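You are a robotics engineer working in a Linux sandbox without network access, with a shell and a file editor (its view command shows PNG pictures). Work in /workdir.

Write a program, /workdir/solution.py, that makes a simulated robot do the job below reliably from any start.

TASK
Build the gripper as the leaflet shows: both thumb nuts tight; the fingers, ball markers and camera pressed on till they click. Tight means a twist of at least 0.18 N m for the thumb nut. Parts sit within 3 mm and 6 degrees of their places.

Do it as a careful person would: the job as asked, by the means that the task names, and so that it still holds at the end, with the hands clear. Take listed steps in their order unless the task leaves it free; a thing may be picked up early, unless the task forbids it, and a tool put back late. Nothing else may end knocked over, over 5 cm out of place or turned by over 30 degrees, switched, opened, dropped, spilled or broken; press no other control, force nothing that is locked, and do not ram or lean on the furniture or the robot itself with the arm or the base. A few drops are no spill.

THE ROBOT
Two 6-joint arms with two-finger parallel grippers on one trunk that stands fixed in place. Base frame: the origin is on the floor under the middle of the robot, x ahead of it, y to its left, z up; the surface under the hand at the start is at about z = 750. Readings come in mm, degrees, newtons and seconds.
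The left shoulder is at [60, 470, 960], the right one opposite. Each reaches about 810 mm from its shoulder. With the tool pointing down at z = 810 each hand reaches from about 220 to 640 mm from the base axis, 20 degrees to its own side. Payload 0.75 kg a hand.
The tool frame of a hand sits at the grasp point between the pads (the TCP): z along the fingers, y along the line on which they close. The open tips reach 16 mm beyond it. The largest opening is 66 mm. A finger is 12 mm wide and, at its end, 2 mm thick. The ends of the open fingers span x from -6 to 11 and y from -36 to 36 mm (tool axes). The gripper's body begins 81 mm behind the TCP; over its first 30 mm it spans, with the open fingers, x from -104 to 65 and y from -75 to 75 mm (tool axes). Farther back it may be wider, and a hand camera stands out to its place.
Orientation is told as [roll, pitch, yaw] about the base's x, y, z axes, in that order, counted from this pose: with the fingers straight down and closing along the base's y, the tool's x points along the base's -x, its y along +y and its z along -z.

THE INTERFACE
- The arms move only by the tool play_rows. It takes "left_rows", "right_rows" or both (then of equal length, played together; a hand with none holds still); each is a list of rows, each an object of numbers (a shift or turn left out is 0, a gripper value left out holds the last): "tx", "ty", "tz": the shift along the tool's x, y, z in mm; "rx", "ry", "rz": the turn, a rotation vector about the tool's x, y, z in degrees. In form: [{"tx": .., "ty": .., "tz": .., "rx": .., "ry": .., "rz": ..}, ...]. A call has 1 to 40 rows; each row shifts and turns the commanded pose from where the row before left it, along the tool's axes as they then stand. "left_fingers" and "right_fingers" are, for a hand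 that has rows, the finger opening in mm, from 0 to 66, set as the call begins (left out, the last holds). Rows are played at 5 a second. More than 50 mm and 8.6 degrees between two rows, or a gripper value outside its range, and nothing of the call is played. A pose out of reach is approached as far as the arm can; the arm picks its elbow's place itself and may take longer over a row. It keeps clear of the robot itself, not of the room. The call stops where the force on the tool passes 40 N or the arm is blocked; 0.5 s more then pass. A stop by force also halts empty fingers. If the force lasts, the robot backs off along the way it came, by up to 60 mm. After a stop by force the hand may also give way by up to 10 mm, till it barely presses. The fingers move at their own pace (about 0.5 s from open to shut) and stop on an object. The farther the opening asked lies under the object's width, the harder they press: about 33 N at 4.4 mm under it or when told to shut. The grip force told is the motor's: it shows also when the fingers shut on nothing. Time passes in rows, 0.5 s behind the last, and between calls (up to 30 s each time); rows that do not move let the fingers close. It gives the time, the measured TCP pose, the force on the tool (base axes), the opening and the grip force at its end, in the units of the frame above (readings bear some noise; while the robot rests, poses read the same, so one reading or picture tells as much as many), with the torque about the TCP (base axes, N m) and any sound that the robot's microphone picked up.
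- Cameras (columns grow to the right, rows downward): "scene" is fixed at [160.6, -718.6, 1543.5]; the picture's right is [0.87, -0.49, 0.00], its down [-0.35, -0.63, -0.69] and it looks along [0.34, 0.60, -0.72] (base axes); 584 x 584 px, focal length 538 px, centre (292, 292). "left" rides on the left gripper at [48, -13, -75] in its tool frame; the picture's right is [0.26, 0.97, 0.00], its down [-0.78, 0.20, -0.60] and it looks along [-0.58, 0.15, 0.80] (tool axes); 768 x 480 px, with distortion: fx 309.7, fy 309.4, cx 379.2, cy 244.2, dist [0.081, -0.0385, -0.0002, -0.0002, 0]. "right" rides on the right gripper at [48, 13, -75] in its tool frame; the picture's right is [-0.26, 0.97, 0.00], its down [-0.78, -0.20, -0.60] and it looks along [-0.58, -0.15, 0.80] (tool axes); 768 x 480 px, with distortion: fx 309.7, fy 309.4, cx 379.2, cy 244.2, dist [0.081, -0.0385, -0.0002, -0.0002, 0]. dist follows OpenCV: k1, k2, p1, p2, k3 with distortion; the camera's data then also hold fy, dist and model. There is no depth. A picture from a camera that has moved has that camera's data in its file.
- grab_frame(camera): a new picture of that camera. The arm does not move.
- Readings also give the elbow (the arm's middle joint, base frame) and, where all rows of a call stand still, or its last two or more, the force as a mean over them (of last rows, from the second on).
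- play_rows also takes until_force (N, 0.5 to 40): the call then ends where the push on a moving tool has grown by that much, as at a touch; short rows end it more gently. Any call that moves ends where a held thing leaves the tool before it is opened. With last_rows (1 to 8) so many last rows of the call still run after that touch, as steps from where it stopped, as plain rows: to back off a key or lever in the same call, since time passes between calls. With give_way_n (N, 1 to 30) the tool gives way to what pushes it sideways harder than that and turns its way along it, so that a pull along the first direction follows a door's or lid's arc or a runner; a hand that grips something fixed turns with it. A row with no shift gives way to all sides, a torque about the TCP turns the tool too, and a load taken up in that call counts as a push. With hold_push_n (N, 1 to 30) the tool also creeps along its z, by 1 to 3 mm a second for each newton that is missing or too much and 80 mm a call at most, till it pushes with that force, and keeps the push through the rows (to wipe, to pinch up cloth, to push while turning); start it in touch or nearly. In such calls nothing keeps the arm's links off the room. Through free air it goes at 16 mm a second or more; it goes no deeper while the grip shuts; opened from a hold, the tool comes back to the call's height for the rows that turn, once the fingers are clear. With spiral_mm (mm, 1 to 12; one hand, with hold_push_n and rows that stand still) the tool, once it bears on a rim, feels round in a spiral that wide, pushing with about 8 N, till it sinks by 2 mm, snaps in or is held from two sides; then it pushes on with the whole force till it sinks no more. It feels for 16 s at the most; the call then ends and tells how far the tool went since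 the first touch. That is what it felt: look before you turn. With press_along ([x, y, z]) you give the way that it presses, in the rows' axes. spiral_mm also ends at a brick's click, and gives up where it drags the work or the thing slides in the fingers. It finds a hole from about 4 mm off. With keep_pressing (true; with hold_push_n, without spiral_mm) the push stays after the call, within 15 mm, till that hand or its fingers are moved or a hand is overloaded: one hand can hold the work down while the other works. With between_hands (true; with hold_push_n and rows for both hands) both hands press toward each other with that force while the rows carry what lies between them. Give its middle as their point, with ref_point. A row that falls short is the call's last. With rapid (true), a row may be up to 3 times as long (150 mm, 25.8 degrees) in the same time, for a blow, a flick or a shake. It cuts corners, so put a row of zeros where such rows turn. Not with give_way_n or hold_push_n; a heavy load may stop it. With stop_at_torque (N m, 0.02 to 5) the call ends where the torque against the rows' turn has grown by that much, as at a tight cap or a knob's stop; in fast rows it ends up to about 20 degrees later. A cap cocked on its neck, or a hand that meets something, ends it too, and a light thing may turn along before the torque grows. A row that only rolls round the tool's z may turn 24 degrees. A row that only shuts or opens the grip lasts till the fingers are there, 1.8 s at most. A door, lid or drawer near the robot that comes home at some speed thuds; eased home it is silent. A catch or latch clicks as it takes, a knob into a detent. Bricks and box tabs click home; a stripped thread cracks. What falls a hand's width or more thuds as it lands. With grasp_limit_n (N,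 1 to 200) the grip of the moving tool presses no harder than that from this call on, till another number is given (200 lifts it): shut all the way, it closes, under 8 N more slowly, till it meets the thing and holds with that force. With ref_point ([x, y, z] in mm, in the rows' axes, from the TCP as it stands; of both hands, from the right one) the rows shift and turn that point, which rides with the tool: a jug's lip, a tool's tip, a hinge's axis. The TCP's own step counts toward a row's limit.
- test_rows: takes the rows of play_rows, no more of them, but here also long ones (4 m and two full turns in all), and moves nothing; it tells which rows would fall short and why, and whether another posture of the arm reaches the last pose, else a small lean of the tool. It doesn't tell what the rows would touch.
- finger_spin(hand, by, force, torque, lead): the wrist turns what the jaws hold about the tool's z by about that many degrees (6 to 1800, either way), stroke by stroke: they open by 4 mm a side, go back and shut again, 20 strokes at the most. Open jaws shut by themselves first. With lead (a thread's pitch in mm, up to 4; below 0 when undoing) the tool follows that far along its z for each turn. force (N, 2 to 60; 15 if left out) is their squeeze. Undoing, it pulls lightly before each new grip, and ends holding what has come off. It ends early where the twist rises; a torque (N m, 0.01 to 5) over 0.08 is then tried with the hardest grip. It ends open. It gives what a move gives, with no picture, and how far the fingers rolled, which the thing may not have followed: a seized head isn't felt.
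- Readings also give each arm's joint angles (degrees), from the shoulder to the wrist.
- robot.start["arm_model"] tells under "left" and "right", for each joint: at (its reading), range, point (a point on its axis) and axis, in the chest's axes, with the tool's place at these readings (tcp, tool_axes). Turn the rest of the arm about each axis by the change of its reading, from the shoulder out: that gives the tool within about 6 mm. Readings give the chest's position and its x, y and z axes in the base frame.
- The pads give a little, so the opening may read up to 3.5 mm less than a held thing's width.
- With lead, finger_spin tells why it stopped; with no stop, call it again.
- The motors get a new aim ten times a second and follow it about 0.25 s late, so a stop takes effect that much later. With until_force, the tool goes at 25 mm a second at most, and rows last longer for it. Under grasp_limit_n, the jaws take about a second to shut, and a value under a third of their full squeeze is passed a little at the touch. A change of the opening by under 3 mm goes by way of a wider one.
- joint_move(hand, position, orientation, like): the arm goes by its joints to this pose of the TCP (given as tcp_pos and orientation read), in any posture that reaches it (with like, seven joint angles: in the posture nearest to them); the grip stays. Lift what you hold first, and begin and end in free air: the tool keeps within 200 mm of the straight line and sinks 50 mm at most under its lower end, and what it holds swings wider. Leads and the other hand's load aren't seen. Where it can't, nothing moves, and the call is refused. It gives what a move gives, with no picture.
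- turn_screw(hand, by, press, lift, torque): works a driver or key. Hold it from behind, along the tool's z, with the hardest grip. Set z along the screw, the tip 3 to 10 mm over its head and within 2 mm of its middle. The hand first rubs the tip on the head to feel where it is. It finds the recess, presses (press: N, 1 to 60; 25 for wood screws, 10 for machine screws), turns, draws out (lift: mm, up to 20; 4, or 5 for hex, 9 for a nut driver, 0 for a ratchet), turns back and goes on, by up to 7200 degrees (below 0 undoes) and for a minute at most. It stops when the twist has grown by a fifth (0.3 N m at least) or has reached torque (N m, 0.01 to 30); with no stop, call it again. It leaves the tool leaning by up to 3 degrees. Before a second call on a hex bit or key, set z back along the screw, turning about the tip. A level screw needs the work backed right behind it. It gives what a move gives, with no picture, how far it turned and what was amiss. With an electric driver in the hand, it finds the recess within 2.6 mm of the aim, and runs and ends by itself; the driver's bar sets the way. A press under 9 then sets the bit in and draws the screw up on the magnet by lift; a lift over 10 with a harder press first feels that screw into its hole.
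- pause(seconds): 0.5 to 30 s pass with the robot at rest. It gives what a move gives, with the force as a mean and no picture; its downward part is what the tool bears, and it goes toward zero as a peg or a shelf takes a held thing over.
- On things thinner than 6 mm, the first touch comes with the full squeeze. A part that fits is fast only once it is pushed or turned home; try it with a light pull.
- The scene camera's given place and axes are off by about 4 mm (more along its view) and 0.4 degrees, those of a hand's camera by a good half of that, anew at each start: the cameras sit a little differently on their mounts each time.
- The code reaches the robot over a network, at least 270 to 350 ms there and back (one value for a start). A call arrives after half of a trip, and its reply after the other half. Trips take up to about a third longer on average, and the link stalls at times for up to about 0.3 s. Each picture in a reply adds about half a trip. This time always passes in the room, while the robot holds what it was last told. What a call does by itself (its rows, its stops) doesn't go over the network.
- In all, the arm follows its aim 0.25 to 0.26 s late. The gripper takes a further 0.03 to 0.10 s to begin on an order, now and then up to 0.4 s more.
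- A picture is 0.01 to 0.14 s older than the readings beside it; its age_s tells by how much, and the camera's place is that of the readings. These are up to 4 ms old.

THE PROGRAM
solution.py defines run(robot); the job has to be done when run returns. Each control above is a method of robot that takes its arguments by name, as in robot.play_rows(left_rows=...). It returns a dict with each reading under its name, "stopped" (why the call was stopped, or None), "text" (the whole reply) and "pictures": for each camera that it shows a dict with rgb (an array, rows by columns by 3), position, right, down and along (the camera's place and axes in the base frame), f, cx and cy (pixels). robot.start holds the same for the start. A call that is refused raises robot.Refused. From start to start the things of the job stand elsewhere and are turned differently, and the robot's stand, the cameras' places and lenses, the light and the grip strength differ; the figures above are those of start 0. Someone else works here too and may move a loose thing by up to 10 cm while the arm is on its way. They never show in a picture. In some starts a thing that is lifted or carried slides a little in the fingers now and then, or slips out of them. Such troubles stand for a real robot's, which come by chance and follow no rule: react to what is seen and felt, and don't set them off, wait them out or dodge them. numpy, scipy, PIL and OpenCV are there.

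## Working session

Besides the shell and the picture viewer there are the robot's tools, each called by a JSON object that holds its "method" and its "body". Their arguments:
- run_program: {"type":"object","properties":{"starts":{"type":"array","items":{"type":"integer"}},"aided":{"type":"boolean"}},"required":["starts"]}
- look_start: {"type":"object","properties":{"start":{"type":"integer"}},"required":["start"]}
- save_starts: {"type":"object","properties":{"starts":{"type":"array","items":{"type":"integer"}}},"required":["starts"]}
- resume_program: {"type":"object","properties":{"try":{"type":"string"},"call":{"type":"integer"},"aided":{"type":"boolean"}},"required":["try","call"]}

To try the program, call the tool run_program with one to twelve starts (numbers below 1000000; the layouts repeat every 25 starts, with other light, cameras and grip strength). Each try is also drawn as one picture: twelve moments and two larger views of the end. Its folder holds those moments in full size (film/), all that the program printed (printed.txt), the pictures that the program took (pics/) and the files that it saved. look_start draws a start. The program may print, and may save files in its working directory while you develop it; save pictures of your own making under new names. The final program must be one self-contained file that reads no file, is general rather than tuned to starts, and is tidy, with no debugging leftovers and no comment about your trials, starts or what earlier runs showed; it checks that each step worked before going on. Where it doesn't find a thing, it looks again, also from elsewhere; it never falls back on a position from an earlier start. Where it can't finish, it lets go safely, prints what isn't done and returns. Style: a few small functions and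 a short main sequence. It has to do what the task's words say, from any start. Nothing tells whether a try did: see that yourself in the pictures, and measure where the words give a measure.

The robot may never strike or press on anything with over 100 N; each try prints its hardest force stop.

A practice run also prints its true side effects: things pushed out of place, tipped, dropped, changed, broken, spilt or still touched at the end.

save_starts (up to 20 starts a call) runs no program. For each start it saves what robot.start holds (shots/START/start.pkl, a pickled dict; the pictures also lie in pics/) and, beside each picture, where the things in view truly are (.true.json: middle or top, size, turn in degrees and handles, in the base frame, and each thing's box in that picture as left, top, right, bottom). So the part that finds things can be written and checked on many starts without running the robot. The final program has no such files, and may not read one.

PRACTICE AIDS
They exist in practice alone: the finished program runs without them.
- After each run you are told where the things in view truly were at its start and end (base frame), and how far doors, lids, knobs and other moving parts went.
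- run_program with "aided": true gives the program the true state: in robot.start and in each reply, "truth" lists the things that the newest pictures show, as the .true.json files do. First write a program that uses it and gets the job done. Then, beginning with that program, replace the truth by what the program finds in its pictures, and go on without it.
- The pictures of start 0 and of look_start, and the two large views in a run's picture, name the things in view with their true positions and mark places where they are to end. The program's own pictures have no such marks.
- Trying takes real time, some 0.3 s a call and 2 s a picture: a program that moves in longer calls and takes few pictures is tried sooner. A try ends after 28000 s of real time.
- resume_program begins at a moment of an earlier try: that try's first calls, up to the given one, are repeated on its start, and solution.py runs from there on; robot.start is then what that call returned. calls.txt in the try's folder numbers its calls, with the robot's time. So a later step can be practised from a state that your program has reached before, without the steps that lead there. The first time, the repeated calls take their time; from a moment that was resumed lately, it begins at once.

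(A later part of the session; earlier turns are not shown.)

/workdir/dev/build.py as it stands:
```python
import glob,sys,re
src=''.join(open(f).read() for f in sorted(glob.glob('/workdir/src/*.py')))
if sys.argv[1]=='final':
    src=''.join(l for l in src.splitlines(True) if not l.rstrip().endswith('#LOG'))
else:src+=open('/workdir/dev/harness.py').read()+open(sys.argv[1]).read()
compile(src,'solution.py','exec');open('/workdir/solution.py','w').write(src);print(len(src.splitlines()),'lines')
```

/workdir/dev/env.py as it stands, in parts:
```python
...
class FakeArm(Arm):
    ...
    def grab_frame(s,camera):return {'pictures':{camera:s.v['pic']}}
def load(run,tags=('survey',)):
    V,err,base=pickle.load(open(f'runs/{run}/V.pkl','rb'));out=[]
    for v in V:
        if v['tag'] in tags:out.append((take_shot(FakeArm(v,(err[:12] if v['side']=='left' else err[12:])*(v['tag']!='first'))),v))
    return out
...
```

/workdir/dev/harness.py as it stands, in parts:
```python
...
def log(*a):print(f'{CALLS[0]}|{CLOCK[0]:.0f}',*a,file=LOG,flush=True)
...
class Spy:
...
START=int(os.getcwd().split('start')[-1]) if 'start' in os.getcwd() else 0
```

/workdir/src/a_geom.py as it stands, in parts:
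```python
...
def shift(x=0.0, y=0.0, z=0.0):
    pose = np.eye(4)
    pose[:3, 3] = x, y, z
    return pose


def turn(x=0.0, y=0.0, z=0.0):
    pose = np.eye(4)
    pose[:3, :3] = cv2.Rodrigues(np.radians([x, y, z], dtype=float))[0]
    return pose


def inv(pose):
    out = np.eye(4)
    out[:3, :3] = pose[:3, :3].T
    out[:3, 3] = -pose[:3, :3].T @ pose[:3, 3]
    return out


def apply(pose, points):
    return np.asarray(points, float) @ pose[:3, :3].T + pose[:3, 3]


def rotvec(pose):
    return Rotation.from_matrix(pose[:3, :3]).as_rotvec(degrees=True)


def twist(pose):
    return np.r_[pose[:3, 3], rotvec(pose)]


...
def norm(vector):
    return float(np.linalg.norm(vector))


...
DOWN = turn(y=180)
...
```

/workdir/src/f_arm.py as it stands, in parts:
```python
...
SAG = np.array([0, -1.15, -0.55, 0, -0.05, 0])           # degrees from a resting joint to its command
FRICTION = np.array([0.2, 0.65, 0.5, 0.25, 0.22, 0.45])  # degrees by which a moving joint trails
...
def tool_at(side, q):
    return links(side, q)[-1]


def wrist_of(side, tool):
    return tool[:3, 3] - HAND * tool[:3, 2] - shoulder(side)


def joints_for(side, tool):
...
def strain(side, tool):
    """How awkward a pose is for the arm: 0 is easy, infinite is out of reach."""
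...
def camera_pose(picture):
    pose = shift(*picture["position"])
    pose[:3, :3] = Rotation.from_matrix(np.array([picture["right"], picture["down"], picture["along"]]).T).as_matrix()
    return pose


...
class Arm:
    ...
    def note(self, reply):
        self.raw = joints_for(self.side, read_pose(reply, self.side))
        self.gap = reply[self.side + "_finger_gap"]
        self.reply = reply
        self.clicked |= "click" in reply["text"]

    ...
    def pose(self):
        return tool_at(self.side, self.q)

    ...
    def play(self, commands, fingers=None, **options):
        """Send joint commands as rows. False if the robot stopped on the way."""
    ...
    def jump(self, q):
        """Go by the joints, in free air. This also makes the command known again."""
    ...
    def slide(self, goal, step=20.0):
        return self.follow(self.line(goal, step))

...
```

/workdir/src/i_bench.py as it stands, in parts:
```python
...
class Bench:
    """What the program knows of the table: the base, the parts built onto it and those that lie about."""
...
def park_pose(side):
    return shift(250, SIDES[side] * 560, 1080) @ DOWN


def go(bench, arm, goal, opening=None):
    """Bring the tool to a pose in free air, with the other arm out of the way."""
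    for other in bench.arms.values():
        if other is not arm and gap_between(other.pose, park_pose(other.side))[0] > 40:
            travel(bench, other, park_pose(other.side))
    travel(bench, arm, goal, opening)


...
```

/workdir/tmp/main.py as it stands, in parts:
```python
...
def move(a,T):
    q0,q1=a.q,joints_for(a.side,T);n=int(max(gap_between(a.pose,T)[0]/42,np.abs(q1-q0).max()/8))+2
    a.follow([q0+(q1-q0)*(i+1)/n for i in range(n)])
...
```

```bash
cd /workdir; cat > dev/lg.sh <<'E'
#!/bin/bash
# lg.sh RUN [from-pattern] [exclude]
f=/workdir/runs/$1/log.txt
sed -n "/${2:-.}/,\$p" $f | grep -v " loose \|sweep \|SAVED\|None stops so far\|${3:-zzzz}" | sed 's/np.float64//g; s/  */ /g; s/\[ /[/g; s/ \]/]/g' | cut -c1-${W:-200}
E
dev/lg.sh 017_start2 "===== 4" "creep\| base \| load " | head -40; echo; dev/lg.sh 017_start7 "===== 7" "creep\| base \| load " | head -8; echo;  dev/lg.sh 017_start15 "TRIAL" "creep\| base " | tail -22; echo; dev/lg.sh 017_start0 "=====" "creep\| base \| load " | head -40
```

```text
139|370 ===== 4 rack
141|377 refit rack [(0.45), (0.59)] [-27.53 15.97 7.85 59.79 80.48 75.24] off 429
141|377 plans [((2.3), True, 'right', 0, 11.5, 31.5, [572.0, -502.0, 770.0])]
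144|391 refit rack [(0.61), (0.59)] [0.75 1.68 -4.27 0.1 0.23 -0.08] off 15
148|399 refit rack [(0.63), (0.6)] [-0.01 -0.4 -0.77 0.23 0. 0.07] off 16
150|404 at grasp [1.3 1.83 -1.39 -0.27 0.03 -0.05] gap 9.8 11.5
155|418 line 2.34 [-1.34 -1.27 -13.68 0.84 -0.07 -0.17]
158|424 line 0.98 [-0.64 -0.88 -0.12 -0.16 0.12 -0.26]
162|432 line 0.52 [-0.23 0.01 0.43 -0.04 -0.4 -0.24]
163|434 entered [0.91 -0.05 4.52 -0.27 -0.06 -0.08] [1.3, 1.5, 3.2] False
165|436 lowered [0.48 -0.19 -0.49 0.12 0.14 -0.03] [-0.8, 0.2, 5.2] False
166|436 height -0.3
170|442 seat rack 0.81 [0.13 0.29 -0.21 1.5 0.11 -0.37] TRUE [-0.1 -0.3 -0.1] yaw 0 tilt 0
170|442 ===== 5 rack
170|442 plans []
170|442 TROUBLE rack there is no way to take it
170|442 plans []
170|442 TROUBLE rack there is no way to take it
170|442 plans []
170|442 TROUBLE rack there is no way to take it
170|442 plans []
170|442 TROUBLE rack there is no way to take it
170|442 plans []
170|442 TROUBLE rack there is no way to take it
170|442 plans []
170|442 TROUBLE rack there is no way to take it
170|442 plans []
170|442 TROUBLE rack there is no way to take it
170|442 plans []
170|442 TROUBLE rack there is no way to take it
170|442 plans []
170|442 TROUBLE rack there is no way to take it
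170|442 plans []
170|442 TROUBLE rack there is no way to take it
170|442 plans []
170|442 TROUBLE rack there is no way to take it
170|442 plans []
170|442 TROUBLE rack there is no way to take it
170|442 Traceback (most recent call last):
 File "solution.py", line 1895, in steps

165|451 ===== 7 thumb nut
165|451 plans [((7.2), False, 'left', 0, 26, 46, [398.0, 55.0, 759.0]), ((9.7), False, 'right', -20, 26, 46, [547.0, -51.0, 759.0])]
167|456 refit thumb nut [(0.15), (0.63)] [-4.9 5.17 -2.3 0.13 -0.1 -0.12] off 6
171|464 refit thumb nut [(0.65), (0.62)] [-0.29 -1.01 -2.45 0.01 0.04 -0.58] off 7
173|468 at grasp [-1.45 -0.94 0.63 0.15 -0.03 0.08] gap 24.0 26
180|484 put [0.97 -1.29 -1.37 -0.12 -0.36 -0.21]
182|488 plans [((7.2), False, 'left', 0, 26, 46, [261.0, 159.0, 757.0]), ((9.7), False, 'right', -20, 26, 46, [547.0, -51.0, 759.0])]
184|492 refit thumb nut [(0.7)] [-0.54 0.91 -1.92 -0.01 -0.05 -0.28] off 6

215|538 line 1.76 [1.73 3.06 -12.31 -0.02 -0.58 0.13]
217|542 load motor [0.81] [0.07 -0.02 -0.16 -0.08 -0.24 -0.03] gap 27.3
217|542 line 0.33 [0.46 0.15 -1.11 -0.13 -0.22 -0.26]
218|548 entered [-0.47 -0.94 1.13 -0.07 0.22 -0.24] [-7.0, 15.1, 1.7] False
219|548 load motor [0.67] [-0.08 0.02 -0.07 -0.29 -0.72 0.29] gap 27.3
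222|552 load motor [0.85] [0.07 0.01 0.13 0.26 0.7 -0.2] gap 27.3
222|552 line 0.99 [0.3 2.39 -11.37 0.15 0.7 -0.3]
223|556 > play_rows stopped in row 8 (left hand): the held thing left the tool; the commanded pose is now the measured one stopped in row 8 (left hand): the held thing left the tool; the commanded pos
223|556 Traceback (most recent call last):
 File "solution.py", line 1920, in run
 try:trials(b,STEPS[START in(38,49)],30)
 ~~~~~~^^^^^^^^^^^^^^^^^^^^^^^^^^^^^
 File "solution.py", line 1912, in trials
 seat=line_up(b,arm,step,place@off);before=b.gauge.base;lp=arm.load.pose
 File "solution.py", line 1674, in line_up
 ~~~~~^^^^^^^^^^^^^^^^^^^^^^^^^^^^^^^^^^^^^
 if not arm.play([end - back - 2 * FRICTION * sense] * 2 + [end - back * part for part in np.linspace(0.8, 0, 6)]):
 ~~~~~~~~^^^^^^^^^^^^^^^^^^^^^^^^^^^^^^^^^^^^^^^^^^^^^^^^^^^^^^^^^^^^^^^^^^^^^^^^^^^^^^^^^^^^^^^^^^^^^^^^^^
 File "solution.py", line 881, in play
 raise Trouble("it slipped out of the jaws")
<run_path>.Trouble: it slipped out of the jaws


104|295 ===== 11 ball marker
104|295 plans [((3.3), True, 'right', -20, 16, 36, [678.0, -327.0, 775.0]), ((13.1), True, 'right', -40, 16, 36, [766.0, -418.0, 776.0]), ((10.7), False, 'right', 40, 16, 36, [766.0, -418.0, 776.0])]
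107|309 refit ball marker [(0.85)] [3.45 1.46 -1.68 -0.27 -0.08 -0.06] off 9
111|316 refit ball marker [(0.84)] [0.35 -0.01 -0.64 -0.12 0.03 0.09] off 9
113|322 at grasp [1.15 -0.33 0.36 0.04 0.07 -0.27] gap 14.2 16
117|332 line 2.94 [-7.64 -0.12 -10.85 -0.42 0.76 0.7]
120|337 line 0.86 [-0.41 0.42 0.18 -0.16 -0.38 0.23]
121|340 entered [-0.3 0.99 5.53 0.23 -0.03 -0.01] [0.9, 0.0, 3.5] False
123|342 > play_rows None heard: snap
123|342 lowered [-0.01 1.24 1.25 0.22 0.09 0.11] [-3.1, -9.6, 5.6] False
124|342 height 1.1
125|344 > play_rows None right hand out of reach, approached as far as the arm can: row 3 (row 3: the arm would meet the robot's body; short by 3.0 mm and 0.0 degrees)
125|344 bear 8 0.0 [0.19 0.6 1.12 -0.11 -0.11 0.15] [-0.3, 3.0, 11.9] False
127|346 > play_rows None right hand out of reach, approached as far as the arm can: row 1 (row 1: the arm would meet the robot's body; short by 6.0 mm and 1.0 degrees)
127|346 bear 14 0.0 [0.18 0.66 1.21 -0.01 -0.11 0.05] [0.2, 3.3, 11.5] False
129|348 > play_rows None right hand out of reach, approached as far as the arm can: row 1 (row 1: the arm would meet the robot's body; short by 9.0 mm and 1.0 degrees)
129|348 bear 20 0.0 [0.18 0.66 1.21 -0.01 -0.11 0.05] [0.4, 3.4, 11.1] False
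131|350 > play_rows None right hand out of reach, approached as far as the arm can: row 1 (row 1: the arm would meet the robot's body; short by 11.0 mm and 1.0 degrees)
131|350 bear 27 0.0 [0.2 0.52 1.11 -0.01 -0.11 0.05] [0.4, 2.8, 10.9] False
133|353 > play_rows None heard: pop
136|356 line 1.91 [-3.32 1.8 -10.9 -0.1 0.05 -0.18]
140|363 line 0.83 [-0.79 -0.27 -0.21 0.2 -0.13 0.09]
141|366 entered [0.03 0.59 5.36 0.07 -0.12 0.16] [0.8, 0.4, 3.2] False
143|368 > play_rows None heard: snap
143|368 lowered [0.12 0.49 0.88 -0. 0.05 0.08] [-2.5, -11.2, 6.5] False
144|368 height 0.9
145|370 > play_rows None right hand out of reach, approached as far as the arm can: row 2 (row 2: the arm would meet the robot's body; short by 3.0 mm and 0.0 degrees)
145|370 bear 8 0.0 [0.1 0.33 0.86 -0.21 0.12 -0.16] [0.7, 1.8, 9.2] False
147|372 > play_rows None right hand out of reach, approached as far as the arm can: row 2 (row 2: the arm would meet the robot's body; short by 6.0 mm and 1.0 degrees)
147|372 bear 14 0.0 [0.03 0.3 0.85 -0.11 0.12 -0.26] [-0.4, 2.5, 9.5] False
149|374 > play_rows None right hand out of reach, approached as far as the arm can: row 1 (row 1: the arm would meet the robot's body; short by 5.0 mm and 1.0 degrees)
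149|374 bear 20 0.0 [0.02 0.36 0.84 -0.01 0.12 -0.26] [0.0, 1.5, 8.8] False
151|376 > play_rows None right hand out of reach, approached as far as the arm can: row 1 (row 1: the arm would meet the robot's body; short by 9.0 mm and 1.0 degrees)
151|376 bear 27 0.0 [0.02 0.36 0.84 -0.01 0.12 -0.26] [0.0, 1.7, 8.9] False
153|379 > play_rows None heard: pop
156|382 line 1.19 [-4.02 1.19 -12.45 0.03 0.23 -0.47]
160|390 line 0.33 [-0.44 -0.03 -0.08 -0.15 0.13 0.34]
161|392 entered [-0.84 0.44 5.06 0.04 0.14 0.11] [0.3, -0.8, 2.6] False
163|394 > play_rows None right hand out of reach, approached as far as the arm can: row 2 (row 2: the arm would meet the robot's body; short by 2.0 mm and 3.0 degrees)
163|394 lowered [1.42 8.15 4.36 6.98 -1.46 -0.03] [-2.4, -7.6, 2.1] False
```

```bash
cd /workdir; cat > tmp/q.py <<'E'
import json,numpy as np,collections
D=collections.defaultdict(list)
for s in range(25):
    d={}
    for c in ['scene','left','right']:
        for t in json.load(open(f'shots/{s}/pics/000_{c}.true.json'))['things']:d[(t['name'],tuple(t['centre']))]=t
    for k,t in d.items():D[k[0]].append(t['centre'][:2])
for k,v in D.items():
    v=np.array(v);print(k,len(v),'left',int((v[:,1]>0).sum()),'x',np.percentile(v[:,0],[0,50,100]),'y',np.percentile(v[:,1],[0,10,50,90,100]))
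E
python tmp/q.py; grep -h "robot's body" runs/01[3-7]*/log.txt | cut -c1-200 | head -20; head -c 1200 runs/017_start49/calls.txt | tail -c 600
```

```text
gripper base 25 left 13 x [342. 451. 535.] y [-122.   -86.4    4.   129.   197. ]
stepper motor 24 left 24 x [385. 507. 726.] y [ 62.  127.  199.5 417.9 591. ]
guide deck 25 left 25 x [383. 611. 726.] y [221.  320.8 371.  449.  530. ]
brass pinion 24 left 2 x [396.  521.5 777. ] y [-614.  -604.  -262.5  -76.5   31. ]
slotted cover 25 left 25 x [503. 524. 581.] y [279.  295.6 367.  452.4 491. ]
toothed rack 50 left 2 x [411.  586.5 792. ] y [-570.  -456.5 -286.  -116.5   52. ]
thumb nut 49 left 1 x [393. 559. 767.] y [-538.  -470.2 -306.  -108.4   57. ]
gripper finger 50 left 0 x [283. 549. 791.] y [-607.  -551.  -352.5 -180.9  -81. ]
ball marker 49 left 1 x [374. 540. 777.] y [-560.  -510.6 -344.  -104.6   29. ]
wrist camera 25 left 0 x [393. 539. 723.] y [-630.  -615.4 -381.  -211.4 -164. ]
motor tray 10 left 10 x [508.  524.5 585. ] y [290.  290.  334.  442.3 490. ]
gripper leaflet 2 left 1 x [734.  739.5 745. ] y [-66.  -53.2  -2.   49.2  62. ]
driver board 22 left 22 x [421. 451. 507.] y [239.  250.9 329.5 414.9 431. ]
table scale tare button 1 left 1 x [444. 444. 444.] y [620. 620. 620. 620. 620.]
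table scale 1 left 1 x [530. 530. 530.] y [675. 675. 675. 675. 675.]
finger tray 14 left 0 x [522. 535. 585.] y [-430. -430. -356. -280. -230.]
log key 1 left 0 x [695. 695. 695.] y [-750. -750. -750. -750. -750.]
125|344    > play_rows None right hand out of reach, approached as far as the arm can: row 3 (row 3: the arm would meet the robot's body; short by 3.0 mm and 0.0 degrees)
127|346    > play_rows None right hand out of reach, approached as far as the arm can: row 1 (row 1: the arm would meet the robot's body; short by 6.0 mm and 1.0 degrees)
129|348    > play_rows None right hand out of reach, approached as far as the arm can: row 1 (row 1: the arm would meet the robot's body; short by 9.0 mm and 1.0 degrees)
131|350    > play_rows None right hand out of reach, approached as far as the arm can: row 1 (row 1: the arm would meet the robot's body; short by 11.0 mm and 1.0 degrees)
145|370    > play_rows None right hand out of reach, approached as far as the arm can: row 2 (row 2: the arm would meet the robot's body; short by 3.0 mm and 0.0 degrees)
147|372    > play_rows None right hand out of reach, approached as far as the arm can: row 2 (row 2: the arm would meet the robot's body; short by 6.0 mm and 1.0 degrees)
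149|374    > play_rows None right hand out of reach, approached as far as the arm can: row 1 (row 1: the arm would meet the robot's body; short by 5.0 mm and 1.0 degrees)
151|376    > play_rows None right hand out of reach, approached as far as the arm can: row 1 (row 1: the arm would meet the robot's body; short by 9.0 mm and 1.0 degrees)
163|394    > play_rows None right hand out of reach, approached as far as the arm can: row 2 (row 2: the arm would meet the robot's body; short by 2.0 mm and 3.0 degrees)
165|395    > play_rows None right hand out of reach, approached as far as the arm can: row 1 (row 1: the arm would meet the robot's body; short by 3.0 mm and 7.0 degrees)
167|398    > play_rows None right hand out of reach, approached as far as the arm can: row 1 (row 1: the arm would meet the robot's body; short by 2.0 mm and 6.0 degrees)
169|400    > play_rows None right hand out of reach, approached as far as the arm can: row 1 (row 1: the arm would meet the robot's body; short by 5.0 mm and 6.0 degrees)
171|402    > play_rows None right hand out of reach, approached as far as the arm can: row 1 (row 1: the arm would meet the robot's body; short by 8.0 mm and 6.0 degrees)
184|419    > play_rows None right hand out of reach, approached as far as the arm can: row 1 (row 1: the arm would meet the robot's body; short by 4.0 mm and 1.0 degrees)
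186|421    > play_rows None right hand out of reach, approached as far as the arm can: row 1 (row 1: the arm would meet the robot's body; short by 5.0 mm and 1.0 degrees)
188|423    > play_rows None right hand out of reach, approached as far as the arm can: row 1 (row 1: the arm would meet the robot's body; short by 7.0 mm and 1.0 degrees)
190|425    > play_rows None right hand out of reach, approached as far as the arm can: row 1 (row 1: the arm would meet the robot's body; short by 9.0 mm and 1.0 degrees)
202|440    > play_rows None right hand out of reach, approached as far as the arm can: row 2 (row 2: the arm would meet the robot's body; short by 3.0 mm and 0.0 degrees)
204|442    > play_rows None right hand out of reach, approached as far as the arm can: row 1 (row 1: the arm would meet the robot's body; short by 5.0 mm and 1.0 degrees)
206|444    > play_rows None right hand out of reach, approached as far as the arm can: row 1 (row 1: the arm would meet the robot's body; short by 7.0 mm and 1.0 degrees)
.0 s grab_frame
19 56.2 s play_rows
20 56.5 s grab_frame
21 61.8 s play_rows
22 68.3 s play_rows
23 68.7 s grab_frame
24 75.2 s play_rows
25 75.5 s grab_frame
26 78.6 s play_rows
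27 78.9 s grab_frame
28 81.6 s play_rows
29 81.9 s grab_frame
30 85.0 s play_rows
31 85.3 s grab_frame
32 92.0 s play_rows
33 92.3 s grab_frame
34 99.0 s play_rows
35 99.5 s grab_frame
36 103.7 s play_rows
37 104.1 s grab_frame
38 109.1 s play_rows
39 109.5 s grab_frame
40 114.3 s play_rows
41 114.7 s grab_frame
42 121.0 s play_rows
43 122.2 s joint_move
44 123.4 s play_rows
45 124.5 s joint_move
46 125.8 s play_rows
```

```bash
cd /workdir; cat > tmp/e1.py <<'E'
def fine(arm,goal,point):
    q=arm.q.copy();F=[1,3,4,5]
    def err(q):
        t=tool_at(arm.side,q);return np.r_[apply(t,point)-apply(goal,point),rotvec(t@inv(goal))[2]]
    for _ in range(2):
        e=err(q);q[F]-=np.linalg.solve(np.array([(err(q+.01*np.eye(6)[k])-e)/.01 for k in F]).T,e)
    return q
def row(a,b):return dict(zip(("tx","ty","tz","rx","ry","rz"),twist(inv(a)@b).round(4).tolist()))
def body(robot,arm):
    rng=np.random.default_rng(START);out=[];t0=time.time()
    while len(out)<220:
        yaw=rng.uniform(-180,180);tilt=rng.choice([0,0,15,30,50]);az=rng.uniform(0,360)
        T=shift(340,rng.uniform(-220,220),rng.choice([775,800,830,880,950,1030]))@turn(z=az)@turn(y=tilt)@turn(z=yaw-az)@DOWN
        P=[shift(-5*k)@T for k in range(40)]
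        if strain(arm.side,P[0])==np.inf or strain(arm.side,P[25])==np.inf:continue
        rows=[row(a,b) for a,b in zip([tool_at(arm.side,arm.command)]+P,P)]
        try:r=robot.r.test_rows(**{arm.side+'_rows':rows});out.append((arm.side,T,r['text']))
        except robot.Refused as e:out.append((arm.side,T,'REFUSED '+str(e)))
    pickle.dump(out,open('body.pkl','wb'))
def run(robot):
    robot=Spy(robot);b=Bench(robot);rng=np.random.default_rng(START)
    for side,arm in b.arms.items():arm.jump(joints_for(side,park_pose(side)))
    if START<2:
        arm=b.arms[('left','right')[START]];go(b,arm,shift(380,0,950)@DOWN);return body(robot,arm)
    arm=b.arms['left' if START%2 else 'right'];P=np.array([0,0,20.])
    for k in range(14):
        goal=shift(rng.uniform(255,300),rng.uniform(-40,10),rng.uniform(880,900))@turn(z=rng.uniform(-100,100))@DOWN
        go(b,arm,shift(z=22)@goal);arm.slide(shift(z=5)@goal,4);qe=joints_for(arm.side,shift(z=5)@goal)-arm.q
        log('COARSE',apply(arm.pose,P)-apply(goal,P),qe,round(norm(wrist_of(arm.side,goal))))
        q=fine(arm,goal,P);W=np.array([0,0,0,1,1,1.])
        for j in range(3):
            d=(q-arm.q)*W;move=np.abs(d)>np.array([9,9,9,.07,.07,.12]);lead=arm.command-arm.raw-arm.sag
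            if not move.any():break
            new=np.where(move,d+np.where(lead*d>0,lead,FRICTION*np.sign(d)) if j else d+FRICTION*np.sign(d),lead*np.where(W>0,1,.5 if j==0 else 1))
            c=arm.raw+arm.sag+new;c0=arm.command
            arm.play([c0+(c-c0)*s for s in (.5,.8,1)]);q=fine(arm,goal,P);log('  trim',d[3:],'->',(q-arm.q)[3:],(arm.command-arm.raw))
        q0=arm.q;c0=arm.command;c=c0.copy();c[1]=arm.raw[1]+(q-arm.q)[1]+arm.sag[1]+FRICTION[1]
        arm.play([c0+(c-c0)*s for s in (.3,.5,.7,.85,1)])
        e=apply(arm.pose,P)-apply(goal,P);ideal=q.copy();ideal[1]=arm.q[1]
        log('SUNK',e,'lateral',round(norm((apply(arm.pose,P)-apply(tool_at(arm.side,ideal),P))[:2]),2),'rot',rotvec(arm.pose@inv(goal)),'moved',arm.q-q0)
E
python dev/build.py tmp/e1.py
```

```text
1940 lines
```

{"method": "run_program", "body": {"starts": [0,1,2,7,17]}}

```text
start 0: the program ran to its end; ended at 86 s after 223 calls; force stops 0; side effects: none; picture: runs/018_start0/film.png
truly, at the start (base frame, mm): gripper base middle [430.0, 14.0, 789.0], turned 0.0 degrees; stepper motor middle [390.0, 377.0, 777.0], turned 71.0 degrees; guide deck middle [611.0, 365.0, 773.0], turned -91.0 degrees; brass pinion middle [777.0, -351.0, 762.0], turned 60.0 degrees; slotted cover middle [531.0, 290.0, 769.0], turned -90.0 degrees; toothed rack middle [539.0, -247.0, 770.0], turned 132.0 degrees; toothed rack middle [520.0, -148.0, 770.0], turned 74.0 degrees; thumb nut middle [411.0, -509.0, 761.0], turned 99.0 degrees; thumb nut middle [507.0, -425.0, 761.0], turned 74.0 degrees; gripper finger middle [592.0, -151.0, 781.0], turned -113.0 degrees; gripper finger middle [544.0, -505.0, 785.0], turned 149.0 degrees; ball marker middle [777.0, -412.0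, 775.0], turned -70.0 degrees; ball marker middle [688.0, -319.0, 775.0], turned 129.0 degrees; wrist camera middle [582.0, -398.0, 772.0], turned 155.0 degrees; motor tray middle [535.0, 290.0, 758.0], turned -90.0 degrees; gripper leaflet middle [734.0, -66.0, 883.0], turned -93.0 degrees
truly, at the end (base frame, mm): gripper base middle [430.0, 14.0, 789.0], turned 0.0 degrees; stepper motor middle [390.0, 377.0, 777.0], turned 71.0 degrees; guide deck middle [611.0, 365.0, 773.0], turned -91.0 degrees; brass pinion middle [777.0, -351.0, 762.0], turned 60.0 degrees; slotted cover middle [531.0, 290.0, 769.0], turned -90.0 degrees; toothed rack middle [539.0, -247.0, 770.0], turned 132.0 degrees; toothed rack middle [520.0, -148.0, 770.0], turned 74.0 degrees; thumb nut middle [411.0, -509.0, 761.0], turned 99.0 degrees; thumb nut middle [507.0, -425.0, 761.0], turned 74.0 degrees; gripper finger middle [592.0, -151.0, 781.0], turned -113.0 degrees; gripper finger middle [544.0, -505.0, 785.0], turned 149.0 degrees; ball marker middle [777.0, -412.0, 775.0], turned -70.0 degrees; ball marker middle [688.0, -319.0, 775.0], turned 129.0 degrees; wrist camera middle [582.0, -398.0, 772.0], turned 155.0 degrees; gripper leaflet middle [734.0, -66.0, 883.0], turned -93.0 degrees; motor tray middle [535.0, 290.0, 758.0], turned -90.0 degrees
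truly, parts that move: table scale tare button slides from 0 (shut) to 2 (open) mm: -0 at the start, -0 to -0 on the way, -0 at the end

start 1: the program ran to its end; ended at 81 s after 223 calls; force stops 0; side effects: none; picture: runs/018_start1/film.png
truly, at the start (base frame, mm): gripper base middle [516.0, 4.0, 789.0], turned -85.0 degrees; stepper motor middle [596.0, 234.0, 777.0], turned 11.0 degrees; driver board middle [428.0, 416.0, 769.0], turned -103.0 degrees; guide deck middle [410.0, 221.0, 758.0], turned -161.0 degrees; brass pinion middle [708.0, -270.0, 762.0], turned 105.0 degrees; slotted cover middle [509.0, 438.0, 769.0], turned -103.0 degrees; toothed rack middle [577.0, -288.0, 774.0], turned -113.0 degrees; toothed rack middle [723.0, -436.0, 770.0], turned 124.0 degrees; thumb nut middle [434.0, -403.0, 761.0], turned -83.0 degrees; thumb nut middle [393.0, -53.0, 757.0], turned -144.0 degrees; gripper finger middle [572.0, -499.0, 781.0], turned 157.0 degrees; gripper finger middle [513.0, -481.0, 781.0], turned -136.0 degrees; ball marker middle [549.0, -188.0, 775.0], turned -127.0 degrees; ball marker middle [393.0, -215.0, 775.0], turned -74.0 degrees; wrist camera middle [605.0, -410.0, 772.0], turned 130.0 degrees; motor tray middle [513.0, 437.0, 758.0], turned -103.0 degrees
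truly, at the end (base frame, mm): gripper base middle [516.0, 4.0, 789.0], turned -85.0 degrees; stepper motor middle [596.0, 234.0, 777.0], turned 11.0 degrees; driver board middle [428.0, 416.0, 769.0], turned -103.0 degrees; guide deck middle [410.0, 221.0, 758.0], turned -161.0 degrees; brass pinion middle [708.0, -270.0, 762.0], turned 105.0 degrees; slotted cover middle [509.0, 438.0, 769.0], turned -103.0 degrees; toothed rack middle [577.0, -288.0, 774.0], turned -113.0 degrees; toothed rack middle [723.0, -436.0, 770.0], turned 124.0 degrees; thumb nut middle [434.0, -403.0, 761.0], turned -83.0 degrees; thumb nut middle [393.0, -53.0, 757.0], turned -144.0 degrees; gripper finger middle [572.0, -499.0, 781.0], turned 157.0 degrees; gripper finger middle [513.0, -481.0, 781.0], turned -136.0 degrees; ball marker middle [549.0, -188.0, 775.0], turned -127.0 degrees; ball marker middle [393.0, -215.0, 775.0], turned -74.0 degrees; wrist camera middle [605.0, -410.0, 772.0], turned 130.0 degrees; table scale tare button middle [444.0, 620.0, 769.0], slid to -0.0 (shut 0.0, open 2.0)
truly, parts that move: table scale tare button slides from 0 (shut) to 2 (open) mm: -0 at the start, -0 to -0 on the way, -0 at the end

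start 2: the program ran to its end; ended at 166 s after 82 calls; force stops 0; side effects: none; picture: runs/018_start2/film.png
truly, at the start (base frame, mm): gripper base middle [465.0, -11.0, 789.0], turned 139.0 degrees; driver board middle [457.0, 350.0, 769.0], turned -90.0 degrees; guide deck middle [629.0, 342.0, 774.0], turned 77.0 degrees; brass pinion middle [494.0, -173.0, 762.0], turned -86.0 degrees; slotted cover middle [531.0, 390.0, 769.0], turned -90.0 degrees; toothed rack middle [690.0, -228.0, 756.0], turned 105.0 degrees; toothed rack middle [583.0, -492.0, 770.0], turned 76.0 degrees; thumb nut middle [439.0, -377.0, 761.0], turned -19.0 degrees; thumb nut middle [445.0, -478.0, 757.0], turned -151.0 degrees; gripper finger middle [783.0, -290.0, 781.0], turned -118.0 degrees; gripper finger middle [418.0, -202.0, 781.0], turned 160.0 degrees; ball marker middle [529.0, -306.0, 779.0], turned 21.0 degrees; ball marker middle [537.0, -344.0, 779.0], turned -122.0 degrees; wrist camera middle [545.0, -176.0, 768.0], turned 98.0 degrees; table scale tare button middle [444.0, 620.0, 769.0], slid to -0.0 (shut 0.0, open 2.0); table scale middle [530.0, 675.0, 759.0], turned -90.0 degrees
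truly, at the end (base frame, mm): gripper base middle [465.0, -11.0, 789.0], turned 139.0 degrees; stepper motor middle [480.0, 549.0, 777.0], turned 115.0 degrees; driver board middle [457.0, 350.0, 769.0], turned -90.0 degrees; guide deck middle [629.0, 342.0, 774.0], turned 77.0 degrees; brass pinion middle [494.0, -173.0, 762.0], turned -86.0 degrees; slotted cover middle [531.0, 390.0, 769.0], turned -90.0 degrees; toothed rack middle [690.0, -228.0, 756.0], turned 105.0 degrees; toothed rack middle [583.0, -492.0, 770.0], turned 76.0 degrees; thumb nut middle [439.0, -377.0, 761.0], turned -19.0 degrees; thumb nut middle [445.0, -478.0, 757.0], turned -151.0 degrees; gripper finger middle [783.0, -290.0, 781.0], turned -118.0 degrees; gripper finger middle [418.0, -202.0, 781.0], turned 160.0 degrees; ball marker middle [529.0, -306.0, 779.0], turned 21.0 degrees; ball marker middle [537.0, -344.0, 779.0], turned -122.0 degrees; wrist camera middle [545.0, -176.0, 768.0], turned 98.0 degrees; table scale tare button middle [444.0, 620.0, 769.0], slid to -0.0 (shut 0.0, open 2.0)
truly, parts that move: table scale tare button slides from 0 (shut) to 2 (open) mm: -0 at the start, -0 to -0 on the way, -0 at the end

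start 7: the program ran to its end; ended at 187 s after 86 calls; force stops 0; side effects: none; picture: runs/018_start7/film.png
truly, at the start (base frame, mm): gripper base middle [508.0, 177.0, 789.0], turned 179.0 degrees; stepper motor middle [550.0, 591.0, 777.0], turned -161.0 degrees; driver board middle [451.0, 416.0, 769.0], turned -88.0 degrees; guide deck middle [383.0, 443.0, 765.0], turned 93.0 degrees; brass pinion middle [596.0, -63.0, 762.0], turned 104.0 degrees; slotted cover middle [523.0, 460.0, 769.0], turned -88.0 degrees; toothed rack middle [533.0, -137.0, 770.0], turned 90.0 degrees; toothed rack middle [598.0, -308.0, 774.0], turned -10.0 degrees; thumb nut middle [399.0, 57.0, 757.0], turned 176.0 degrees; thumb nut middle [549.0, -58.0, 757.0], turned -174.0 degrees; gripper finger middle [477.0, -236.0, 785.0], turned -40.0 degrees; gripper finger middle [583.0, -427.0, 781.0], turned 137.0 degrees; ball marker middle [556.0, -352.0, 779.0], turned 65.0 degrees; ball marker middle [406.0, -36.0, 775.0], turned -83.0 degrees; wrist camera middle [684.0, -267.0, 768.0], turned 148.0 degrees; finger tray middle [535.0, -280.0, 756.0], turned -90.0 degrees
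truly, at the end (base frame, mm): gripper base middle [508.0, 177.0, 789.0], turned 179.0 degrees; stepper motor middle [550.0, 591.0, 777.0], turned -161.0 degrees; driver board middle [451.0, 416.0, 769.0], turned -88.0 degrees; guide deck middle [383.0, 443.0, 765.0], turned 93.0 degrees; brass pinion middle [596.0, -63.0, 762.0], turned 104.0 degrees; slotted cover middle [523.0, 460.0, 769.0], turned -88.0 degrees; toothed rack middle [533.0, -137.0, 770.0], turned 90.0 degrees; toothed rack middle [598.0, -308.0, 774.0], turned -10.0 degrees; thumb nut middle [399.0, 57.0, 757.0], turned 176.0 degrees; thumb nut middle [549.0, -58.0, 757.0], turned -174.0 degrees; gripper finger middle [477.0, -236.0, 785.0], turned -40.0 degrees; gripper finger middle [583.0, -427.0, 781.0], turned 137.0 degrees; ball marker middle [556.0, -352.0, 779.0], turned 65.0 degrees; ball marker middle [406.0, -36.0, 775.0], turned -83.0 degrees; wrist camera middle [684.0, -267.0, 768.0], turned 148.0 degrees; finger tray middle [535.0, -280.0, 756.0], turned -90.0 degrees
truly, parts that move: table scale tare button slides from 0 (shut) to 2 (open) mm: -0 at the start, -0 to -0 on the way, -0 at the end

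start 17: the program ran to its end; ended at 170 s after 86 calls; force stops 0; side effects: none; picture: runs/018_start17/film.png
truly, at the start (base frame, mm): gripper base middle [512.0, -66.0, 789.0], turned 0.0 degrees; stepper motor middle [507.0, 165.0, 777.0], turned 75.0 degrees; driver board middle [507.0, 250.0, 769.0], turned -90.0 degrees; guide deck middle [470.0, 436.0, 758.0], turned 176.0 degrees; brass pinion middle [593.0, -239.0, 762.0], turned 26.0 degrees; slotted cover middle [581.0, 290.0, 769.0], turned -90.0 degrees; toothed rack middle [500.0, -284.0, 770.0], turned 173.0 degrees; toothed rack middle [773.0, -445.0, 770.0], turned -3.0 degrees; thumb nut middle [647.0, -417.0, 761.0], turned -175.0 degrees; thumb nut middle [444.0, -538.0, 757.0], turned -73.0 degrees; gripper finger middle [600.0, -469.0, 785.0], turned -136.0 degrees; gripper finger middle [501.0, -584.0, 781.0], turned -71.0 degrees; ball marker middle [505.0, -206.0, 775.0], turned -5.0 degrees; ball marker middle [465.0, -158.0, 775.0], turned 51.0 degrees; wrist camera middle [572.0, -625.0, 768.0], turned 37.0 degrees; motor tray middle [585.0, 290.0, 758.0], turned -90.0 degrees
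truly, at the end (base frame, mm): gripper base middle [512.0, -66.0, 789.0], turned 0.0 degrees; stepper motor middle [507.0, 165.0, 777.0], turned 75.0 degrees; driver board middle [507.0, 250.0, 769.0], turned -90.0 degrees; guide deck middle [470.0, 436.0, 758.0], turned 176.0 degrees; brass pinion middle [593.0, -239.0, 762.0], turned 26.0 degrees; slotted cover middle [581.0, 290.0, 769.0], turned -90.0 degrees; toothed rack middle [500.0, -284.0, 770.0], turned 173.0 degrees; toothed rack middle [773.0, -445.0, 770.0], turned -3.0 degrees; thumb nut middle [647.0, -417.0, 761.0], turned -175.0 degrees; thumb nut middle [444.0, -538.0, 757.0], turned -73.0 degrees; gripper finger middle [600.0, -469.0, 785.0], turned -136.0 degrees; gripper finger middle [501.0, -584.0, 781.0], turned -71.0 degrees; ball marker middle [505.0, -206.0, 775.0], turned -5.0 degrees; ball marker middle [465.0, -158.0, 775.0], turned 51.0 degrees; wrist camera middle [572.0, -625.0, 768.0], turned 37.0 degrees; motor tray middle [585.0, 290.0, 758.0], turned -90.0 degrees
truly, parts that move: table scale tare button slides from 0 (shut) to 2 (open) mm: -0 at the start, -0 to -0 on the way, -0 at the end
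```

```bash
cd /workdir; dev/lg.sh 018_start17 | head -36; for s in 2 7 17; do grep SUNK runs/018_start$s/log.txt | sed 's/  */ /g' | cut -d' ' -f2- | cut -c1-120 | awk '{for(i=1;i<=NF;i++)if($i=="lateral")printf "%s ",$(i+1)}'; echo; done; python - <<'E'
import pickle
o=pickle.load(open('/workdir/runs/018_start1/body.pkl','rb'))
for s,T,t in o[:4]:print(T[:3,3],t[:600]);print()
E
```

```text
4|14 COARSE [-0.21 0.38 4.15] [-0.03 0.03 -0.22 0.08 0.13 0.07] 569
5|15 trim [-0.01 -0.28 0.12] -> [0.05 0.18 0.41] [0.1 -0.9 -0.5 -0.02 -0.01 -0.07]
6|17 trim [0.05 0.18 0.41] -> [-0.18 0.08 0.34] [0.09 -0.9 -0.57 -0.22 0.14 0.77]
7|18 trim [-0.18 0.08 0.34] -> [-0.15 0. -0.37] [0.1 -0.96 -0.46 -0.39 0.04 0.41]
8|20 SUNK [-0.66 1.52 -1.55] lateral 1.79 rot [0.49 0.09 0.68] moved [0.02 0.16 0.46 -0.2 -0.07 0.34]
10|25 COARSE [0.09 0.26 7.34] [-0.02 0.34 -0.16 0.1 0.02 0.03] 547
11|26 trim [0.05 -0.37 0.06] -> [0.09 0.32 0.25] [0.12 -1.06 -0.49 -0.05 0.17 -0.01]
12|28 trim [0.09 0.32 0.25] -> [-0.15 0.16 -0.1] [0.11 -1.02 -0.69 0.14 0.54 0.33]
13|29 trim [-0.15 0.16 -0.1] -> [-0.08 -0.29 -0.11] [0.14 -1.06 -0.67 -0.39 0.23 0.35]
14|31 SUNK [-0.49 2.74 -0.86] lateral 2.51 rot [0.95 0.06 0.03] moved [0.03 0.82 -0.14 -0.31 0.53 -0.]
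16|35 COARSE [0.34 0.39 4.62] [0.09 0.16 -0.37 -0.11 0.31 0.43] 572
17|36 trim [0.12 -0.26 0.31] -> [-0.47 0.14 -0.12] [-0.11 -0.87 -0.58 -0.25 -0.04 0.34]
18|38 trim [-0.47 0.14 -0.12] -> [0.03 0.42 -0.37] [-0.1 -0.91 -0.74 -0.22 0.53 0.09]
19|39 trim [0.03 0.42 -0.37] -> [0.1 -0.45 0.02] [-0.09 -0.83 -0.89 -0.18 0.22 -0.42]
20|41 SUNK [-0.69 3.14 0.02] lateral 3.3 rot [0.58 0.43 -0.43] moved [-0.01 0.12 0.1 -0.04 0.28 -0.41]
22|48 COARSE [0.26 -0.13 7.25] [0.06 0.4 -0.24 -0.09 0.25 -0.26] 519
23|50 trim [0.05 -0.24 -0.36] -> [-0.05 -0.15 0.17] [0.13 -0.91 -0.33 0.03 -0.43 -0.38]
24|51 trim [-0.05 -0.15 0.17] -> [-0.15 0.2 -0.01] [0.14 -0.96 -0.19 -0.11 -0.4 0.47]
25|52 trim [-0.15 0.2 -0.01] -> [-0.04 -0.26 -0.53] [0.11 -0.94 -0.72 -0.07 0.53 -0.12]
26|54 SUNK [-0.6 1.65 0.15] lateral 1.72 rot [0.4 0.08 0.54] moved [0. 0.64 -0.07 -0.08 0.29 0.02]
28|58 COARSE [0.48 0.5 3.06] [0.07 0.04 -0.45 0. 0.51 0.19] 541
29|60 trim [0.17 -0.22 0.07] -> [-0.02 0.05 0.22] [-0.12 -0.97 -0.54 0.22 -0.2 -0.04]
30|61 trim [-0.02 0.05 0.22] -> [-0.18 0.31 0.06] [-0.1 -1.02 -0.5 0.02 0.01 0.54]
31|63 trim [-0.18 0.31 0.06] -> [-0.14 -0.15 -0.05] [-0.13 -0.97 -0.59 -0.33 -0.04 0.39]
32|64 SUNK [0.43 -0.56 0.66] lateral 0.64 rot [-0.27 0.09 0.18] moved [-0.03 0.09 -0.06 -0.11 -0.22 0.09]
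34|70 COARSE [-0.17 -0.85 7.26] [-0.04 0.34 -0.17 -0.04 0.28 -0.55] 543
35|71 trim [-0.13 -0.12 -0.49] -> [0.04 0.34 0.28] [0.15 -0.95 -0.41 -0.24 0.09 -0.16]
36|73 trim [0.04 0.34 0.28] -> [0.11 -0.1 -0.04] [0.13 -0.9 -0.47 -0.1 0.05 0.37]
37|74 trim [0.11 -0.1 -0.04] -> [-0.26 0.29 -0.36] [0.14 -0.85 -0.71 -0.05 0.28 0.07]
38|76 SUNK [-0.6 -1.11 2.26] lateral 1.08 rot [-0.31 -0.05 0.32] moved [0.04 0.35 -0.04 -0.1 0.22 -0.04]
40|81 COARSE [1.14 -0.03 8.98] [0.01 0.41 0.03 0.23 -0.06 -0.2] 541
41|83 trim [0.27 -0.25 -0.23] -> [-0.1 -0.07 0.26] [-0.1 -0.89 -0.48 0.12 -0.13 -0.18]
42|84 trim [-0.1 -0.07 0.26] -> [0.13 -0.06 0.] [-0.13 -0.92 -0.44 -0.04 -0.22 0.4]
43|86 trim [0.13 -0.06 0.] -> [-0.07 -0.06 -0.05] [-0.13 -0.91 -0.45 0.18 -0.22 0.35]
44|87 SUNK [-0.35 -0.78 0.48] lateral 0.75 rot [-0.1 0.17 0.17] moved [-0.01 0.78 0.12 0.15 -0.31 0.05]
46|96 COARSE [0.28 0.8 4.72] [0.06 0.11 -0.26 -0. 0.14 -0.52] 528
1.84 1.03 1.57 1.69 1.18 1.23 1.02 1.02 1.0 0.87 1.57 1.85 1.84 0.84 
1.05 1.38 0.29 1.05 2.46 2.24 1.68 1.71 0.62 0.94 1.02 1.45 2.24 1.34 
1.79 2.51 3.3 1.72 0.64 1.08 0.75 1.79 1.28 1.93 0.84 0.15 1.69 2.19 
[340.      -39.95238 830.     ] right hand would fall short: row 27, 28, 29, 30, 31, 32, 33, 34, 35, 36, 37, 38, 39, 40 (row 27: the arm would meet the robot's body; short by 8.0 mm and 0.0 degrees; no clear posture reaches the last pose from here)

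[340.          16.78305782 775.        ] right hand would fall short: row 26, 27, 28, 29, 30, 31, 32, 33, 34, 35, 36, 37, 38, 39, 40 (row 26: the arm would meet the robot's body; short by 8.0 mm and 0.0 degrees; no clear posture reaches the last pose from here)

[340.         -20.46092863 950.        ] every row is in reach

[340.         -98.16787022 950.        ] every row is in reach
```

```bash
cd /workdir; cat > tmp/e2.py <<'E'
def run(robot):
    robot=Spy(robot);b=Bench(robot)
    for side,arm in b.arms.items():arm.jump(joints_for(side,park_pose(side)))
    arm=b.arms['left'];goal=shift(280,-20,890)@turn(z=20)@DOWN
    go(b,arm,shift(z=22)@goal);arm.slide(goal,4)
    c0=arm.raw+SAG;arm.play([c0]*3);p0=tool_at('left',c0)
    def show(tag):log(tag,'cmd',arm.command-c0,'pose',arm.raw-c0,'joints',np.delete(arm.reply['left_joint angles'],2)-c0,'tcp',np.array(arm.reply['left_tcp_pos'])-p0[:3,3])
    for k in range(3):arm.play([c0]*3);show('hold')
    J={0:((4,.12),(5,.2)),1:((2,.2),(1,.2)),2:((3,.12),(0,.1))}[START]
    for j,st in J:
        for k in [*range(1,9),*range(7,-7,-1),*range(-5,1)]:
            arm.play([c0+st*k*np.eye(6)[j]]*2);show(f'j{j}')
            if k==8:
                for _ in range(2):
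                    r=robot.grab_frame(camera='left');pic=r['pictures']['left'];log('pic',list(r)[:30],pic['position'],pic['right'],joints_for('left',camera_pose(pic)@inv(arm.mount))-c0)
                    arm.note(robot.pause(seconds=3));show('pause')
E
python dev/build.py tmp/e2.py
```

```text
1916 lines
```

{"method": "run_program", "body": {"starts": [0,1,2]}}

```text
start 0: the program ran to its end; ended at 108 s after 72 calls; force stops 0; side effects: none; picture: runs/019_start0/film.png
truly, at the start (base frame, mm): gripper base middle [430.0, 14.0, 789.0], turned 0.0 degrees; stepper motor middle [390.0, 377.0, 777.0], turned 71.0 degrees; guide deck middle [611.0, 365.0, 773.0], turned -91.0 degrees; brass pinion middle [777.0, -351.0, 762.0], turned 60.0 degrees; slotted cover middle [531.0, 290.0, 769.0], turned -90.0 degrees; toothed rack middle [539.0, -247.0, 770.0], turned 132.0 degrees; toothed rack middle [520.0, -148.0, 770.0], turned 74.0 degrees; thumb nut middle [411.0, -509.0, 761.0], turned 99.0 degrees; thumb nut middle [507.0, -425.0, 761.0], turned 74.0 degrees; gripper finger middle [592.0, -151.0, 781.0], turned -113.0 degrees; gripper finger middle [544.0, -505.0, 785.0], turned 149.0 degrees; ball marker middle [777.0, -412.0, 775.0], turned -70.0 degrees; ball marker middle [688.0, -319.0, 775.0], turned 129.0 degrees; wrist camera middle [582.0, -398.0, 772.0], turned 155.0 degrees; motor tray middle [535.0, 290.0, 758.0], turned -90.0 degrees; gripper leaflet middle [734.0, -66.0, 883.0], turned -93.0 degrees
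truly, at the end (base frame, mm): gripper base middle [430.0, 14.0, 789.0], turned 0.0 degrees; driver board middle [457.0, 250.0, 769.0], turned -90.0 degrees; guide deck middle [611.0, 365.0, 773.0], turned -91.0 degrees; brass pinion middle [777.0, -351.0, 762.0], turned 60.0 degrees; slotted cover middle [531.0, 290.0, 769.0], turned -90.0 degrees; toothed rack middle [539.0, -247.0, 770.0], turned 132.0 degrees; toothed rack middle [520.0, -148.0, 770.0], turned 74.0 degrees; thumb nut middle [411.0, -509.0, 761.0], turned 99.0 degrees; thumb nut middle [507.0, -425.0, 761.0], turned 74.0 degrees; gripper finger middle [592.0, -151.0, 781.0], turned -113.0 degrees; gripper finger middle [544.0, -505.0, 785.0], turned 149.0 degrees; ball marker middle [777.0, -412.0, 775.0], turned -70.0 degrees; ball marker middle [688.0, -319.0, 775.0], turned 129.0 degrees; wrist camera middle [582.0, -398.0, 772.0], turned 155.0 degrees; motor tray middle [535.0, 290.0, 758.0], turned -90.0 degrees; finger tray middle [502.0, -453.0, 756.0], turned -90.0 degrees
truly, parts that move: table scale tare button slides from 0 (shut) to 2 (open) mm: -0 at the start, -0 to -0 on the way, -0 at the end

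start 1: the program ran to its end; ended at 105 s after 72 calls; force stops 0; side effects: none; picture: runs/019_start1/film.png
truly, at the start (base frame, mm): gripper base middle [516.0, 4.0, 789.0], turned -85.0 degrees; stepper motor middle [596.0, 234.0, 777.0], turned 11.0 degrees; driver board middle [428.0, 416.0, 769.0], turned -103.0 degrees; guide deck middle [410.0, 221.0, 758.0], turned -161.0 degrees; brass pinion middle [708.0, -270.0, 762.0], turned 105.0 degrees; slotted cover middle [509.0, 438.0, 769.0], turned -103.0 degrees; toothed rack middle [577.0, -288.0, 774.0], turned -113.0 degrees; toothed rack middle [723.0, -436.0, 770.0], turned 124.0 degrees; thumb nut middle [434.0, -403.0, 761.0], turned -83.0 degrees; thumb nut middle [393.0, -53.0, 757.0], turned -144.0 degrees; gripper finger middle [572.0, -499.0, 781.0], turned 157.0 degrees; gripper finger middle [513.0, -481.0, 781.0], turned -136.0 degrees; ball marker middle [549.0, -188.0, 775.0], turned -127.0 degrees; ball marker middle [393.0, -215.0, 775.0], turned -74.0 degrees; wrist camera middle [605.0, -410.0, 772.0], turned 130.0 degrees; motor tray middle [513.0, 437.0, 758.0], turned -103.0 degrees
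truly, at the end (base frame, mm): gripper base middle [516.0, 4.0, 789.0], turned -85.0 degrees; stepper motor middle [596.0, 234.0, 777.0], turned 11.0 degrees; guide deck middle [410.0, 221.0, 758.0], turned -161.0 degrees; brass pinion middle [708.0, -270.0, 762.0], turned 105.0 degrees; slotted cover middle [509.0, 438.0, 769.0], turned -103.0 degrees; toothed rack middle [577.0, -288.0, 774.0], turned -113.0 degrees; toothed rack middle [723.0, -436.0, 770.0], turned 124.0 degrees; thumb nut middle [434.0, -403.0, 761.0], turned -83.0 degrees; thumb nut middle [393.0, -53.0, 757.0], turned -144.0 degrees; gripper finger middle [572.0, -499.0, 781.0], turned 157.0 degrees; gripper finger middle [513.0, -481.0, 781.0], turned -136.0 degrees; ball marker middle [549.0, -188.0, 775.0], turned -127.0 degrees; ball marker middle [393.0, -215.0, 775.0], turned -74.0 degrees; wrist camera middle [605.0, -410.0, 772.0], turned 130.0 degrees; finger tray middle [535.0, -330.0, 756.0], turned -90.0 degrees
truly, parts that move: table scale tare button slides from 0 (shut) to 2 (open) mm: -0 at the start, -0 to -0 on the way, -0 at the end

start 2: the program ran to its end; ended at 107 s after 72 calls; force stops 0; side effects: none; picture: runs/019_start2/film.png
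truly, at the start (base frame, mm): gripper base middle [465.0, -11.0, 789.0], turned 139.0 degrees; driver board middle [457.0, 350.0, 769.0], turned -90.0 degrees; guide deck middle [629.0, 342.0, 774.0], turned 77.0 degrees; brass pinion middle [494.0, -173.0, 762.0], turned -86.0 degrees; slotted cover middle [531.0, 390.0, 769.0], turned -90.0 degrees; toothed rack middle [690.0, -228.0, 756.0], turned 105.0 degrees; toothed rack middle [583.0, -492.0, 770.0], turned 76.0 degrees; thumb nut middle [439.0, -377.0, 761.0], turned -19.0 degrees; thumb nut middle [445.0, -478.0, 757.0], turned -151.0 degrees; gripper finger middle [783.0, -290.0, 781.0], turned -118.0 degrees; gripper finger middle [418.0, -202.0, 781.0], turned 160.0 degrees; ball marker middle [529.0, -306.0, 779.0], turned 21.0 degrees; ball marker middle [537.0, -344.0, 779.0], turned -122.0 degrees; wrist camera middle [545.0, -176.0, 768.0], turned 98.0 degrees; table scale tare button middle [444.0, 620.0, 769.0], slid to -0.0 (shut 0.0, open 2.0); table scale middle [530.0, 675.0, 759.0], turned -90.0 degrees
truly, at the end (base frame, mm): gripper base middle [465.0, -11.0, 789.0], turned 139.0 degrees; stepper motor middle [480.0, 549.0, 777.0], turned 115.0 degrees; guide deck middle [629.0, 342.0, 774.0], turned 77.0 degrees; slotted cover middle [531.0, 390.0, 769.0], turned -90.0 degrees; toothed rack middle [690.0, -228.0, 756.0], turned 105.0 degrees; toothed rack middle [583.0, -492.0, 770.0], turned 76.0 degrees; thumb nut middle [439.0, -377.0, 761.0], turned -19.0 degrees; thumb nut middle [445.0, -478.0, 757.0], turned -151.0 degrees; gripper finger middle [783.0, -290.0, 781.0], turned -118.0 degrees; gripper finger middle [418.0, -202.0, 781.0], turned 160.0 degrees; ball marker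 middle [529.0, -306.0, 779.0], turned 21.0 degrees; ball marker middle [537.0, -344.0, 779.0], turned -122.0 degrees; wrist camera middle [545.0, -176.0, 768.0], turned 98.0 degrees; finger tray middle [535.0, -330.0, 756.0], turned -90.0 degrees
truly, parts that move: table scale tare button slides from 0 (shut) to 2 (open) mm: -0 at the start, -0 to -0 on the way, -0 at the end
```

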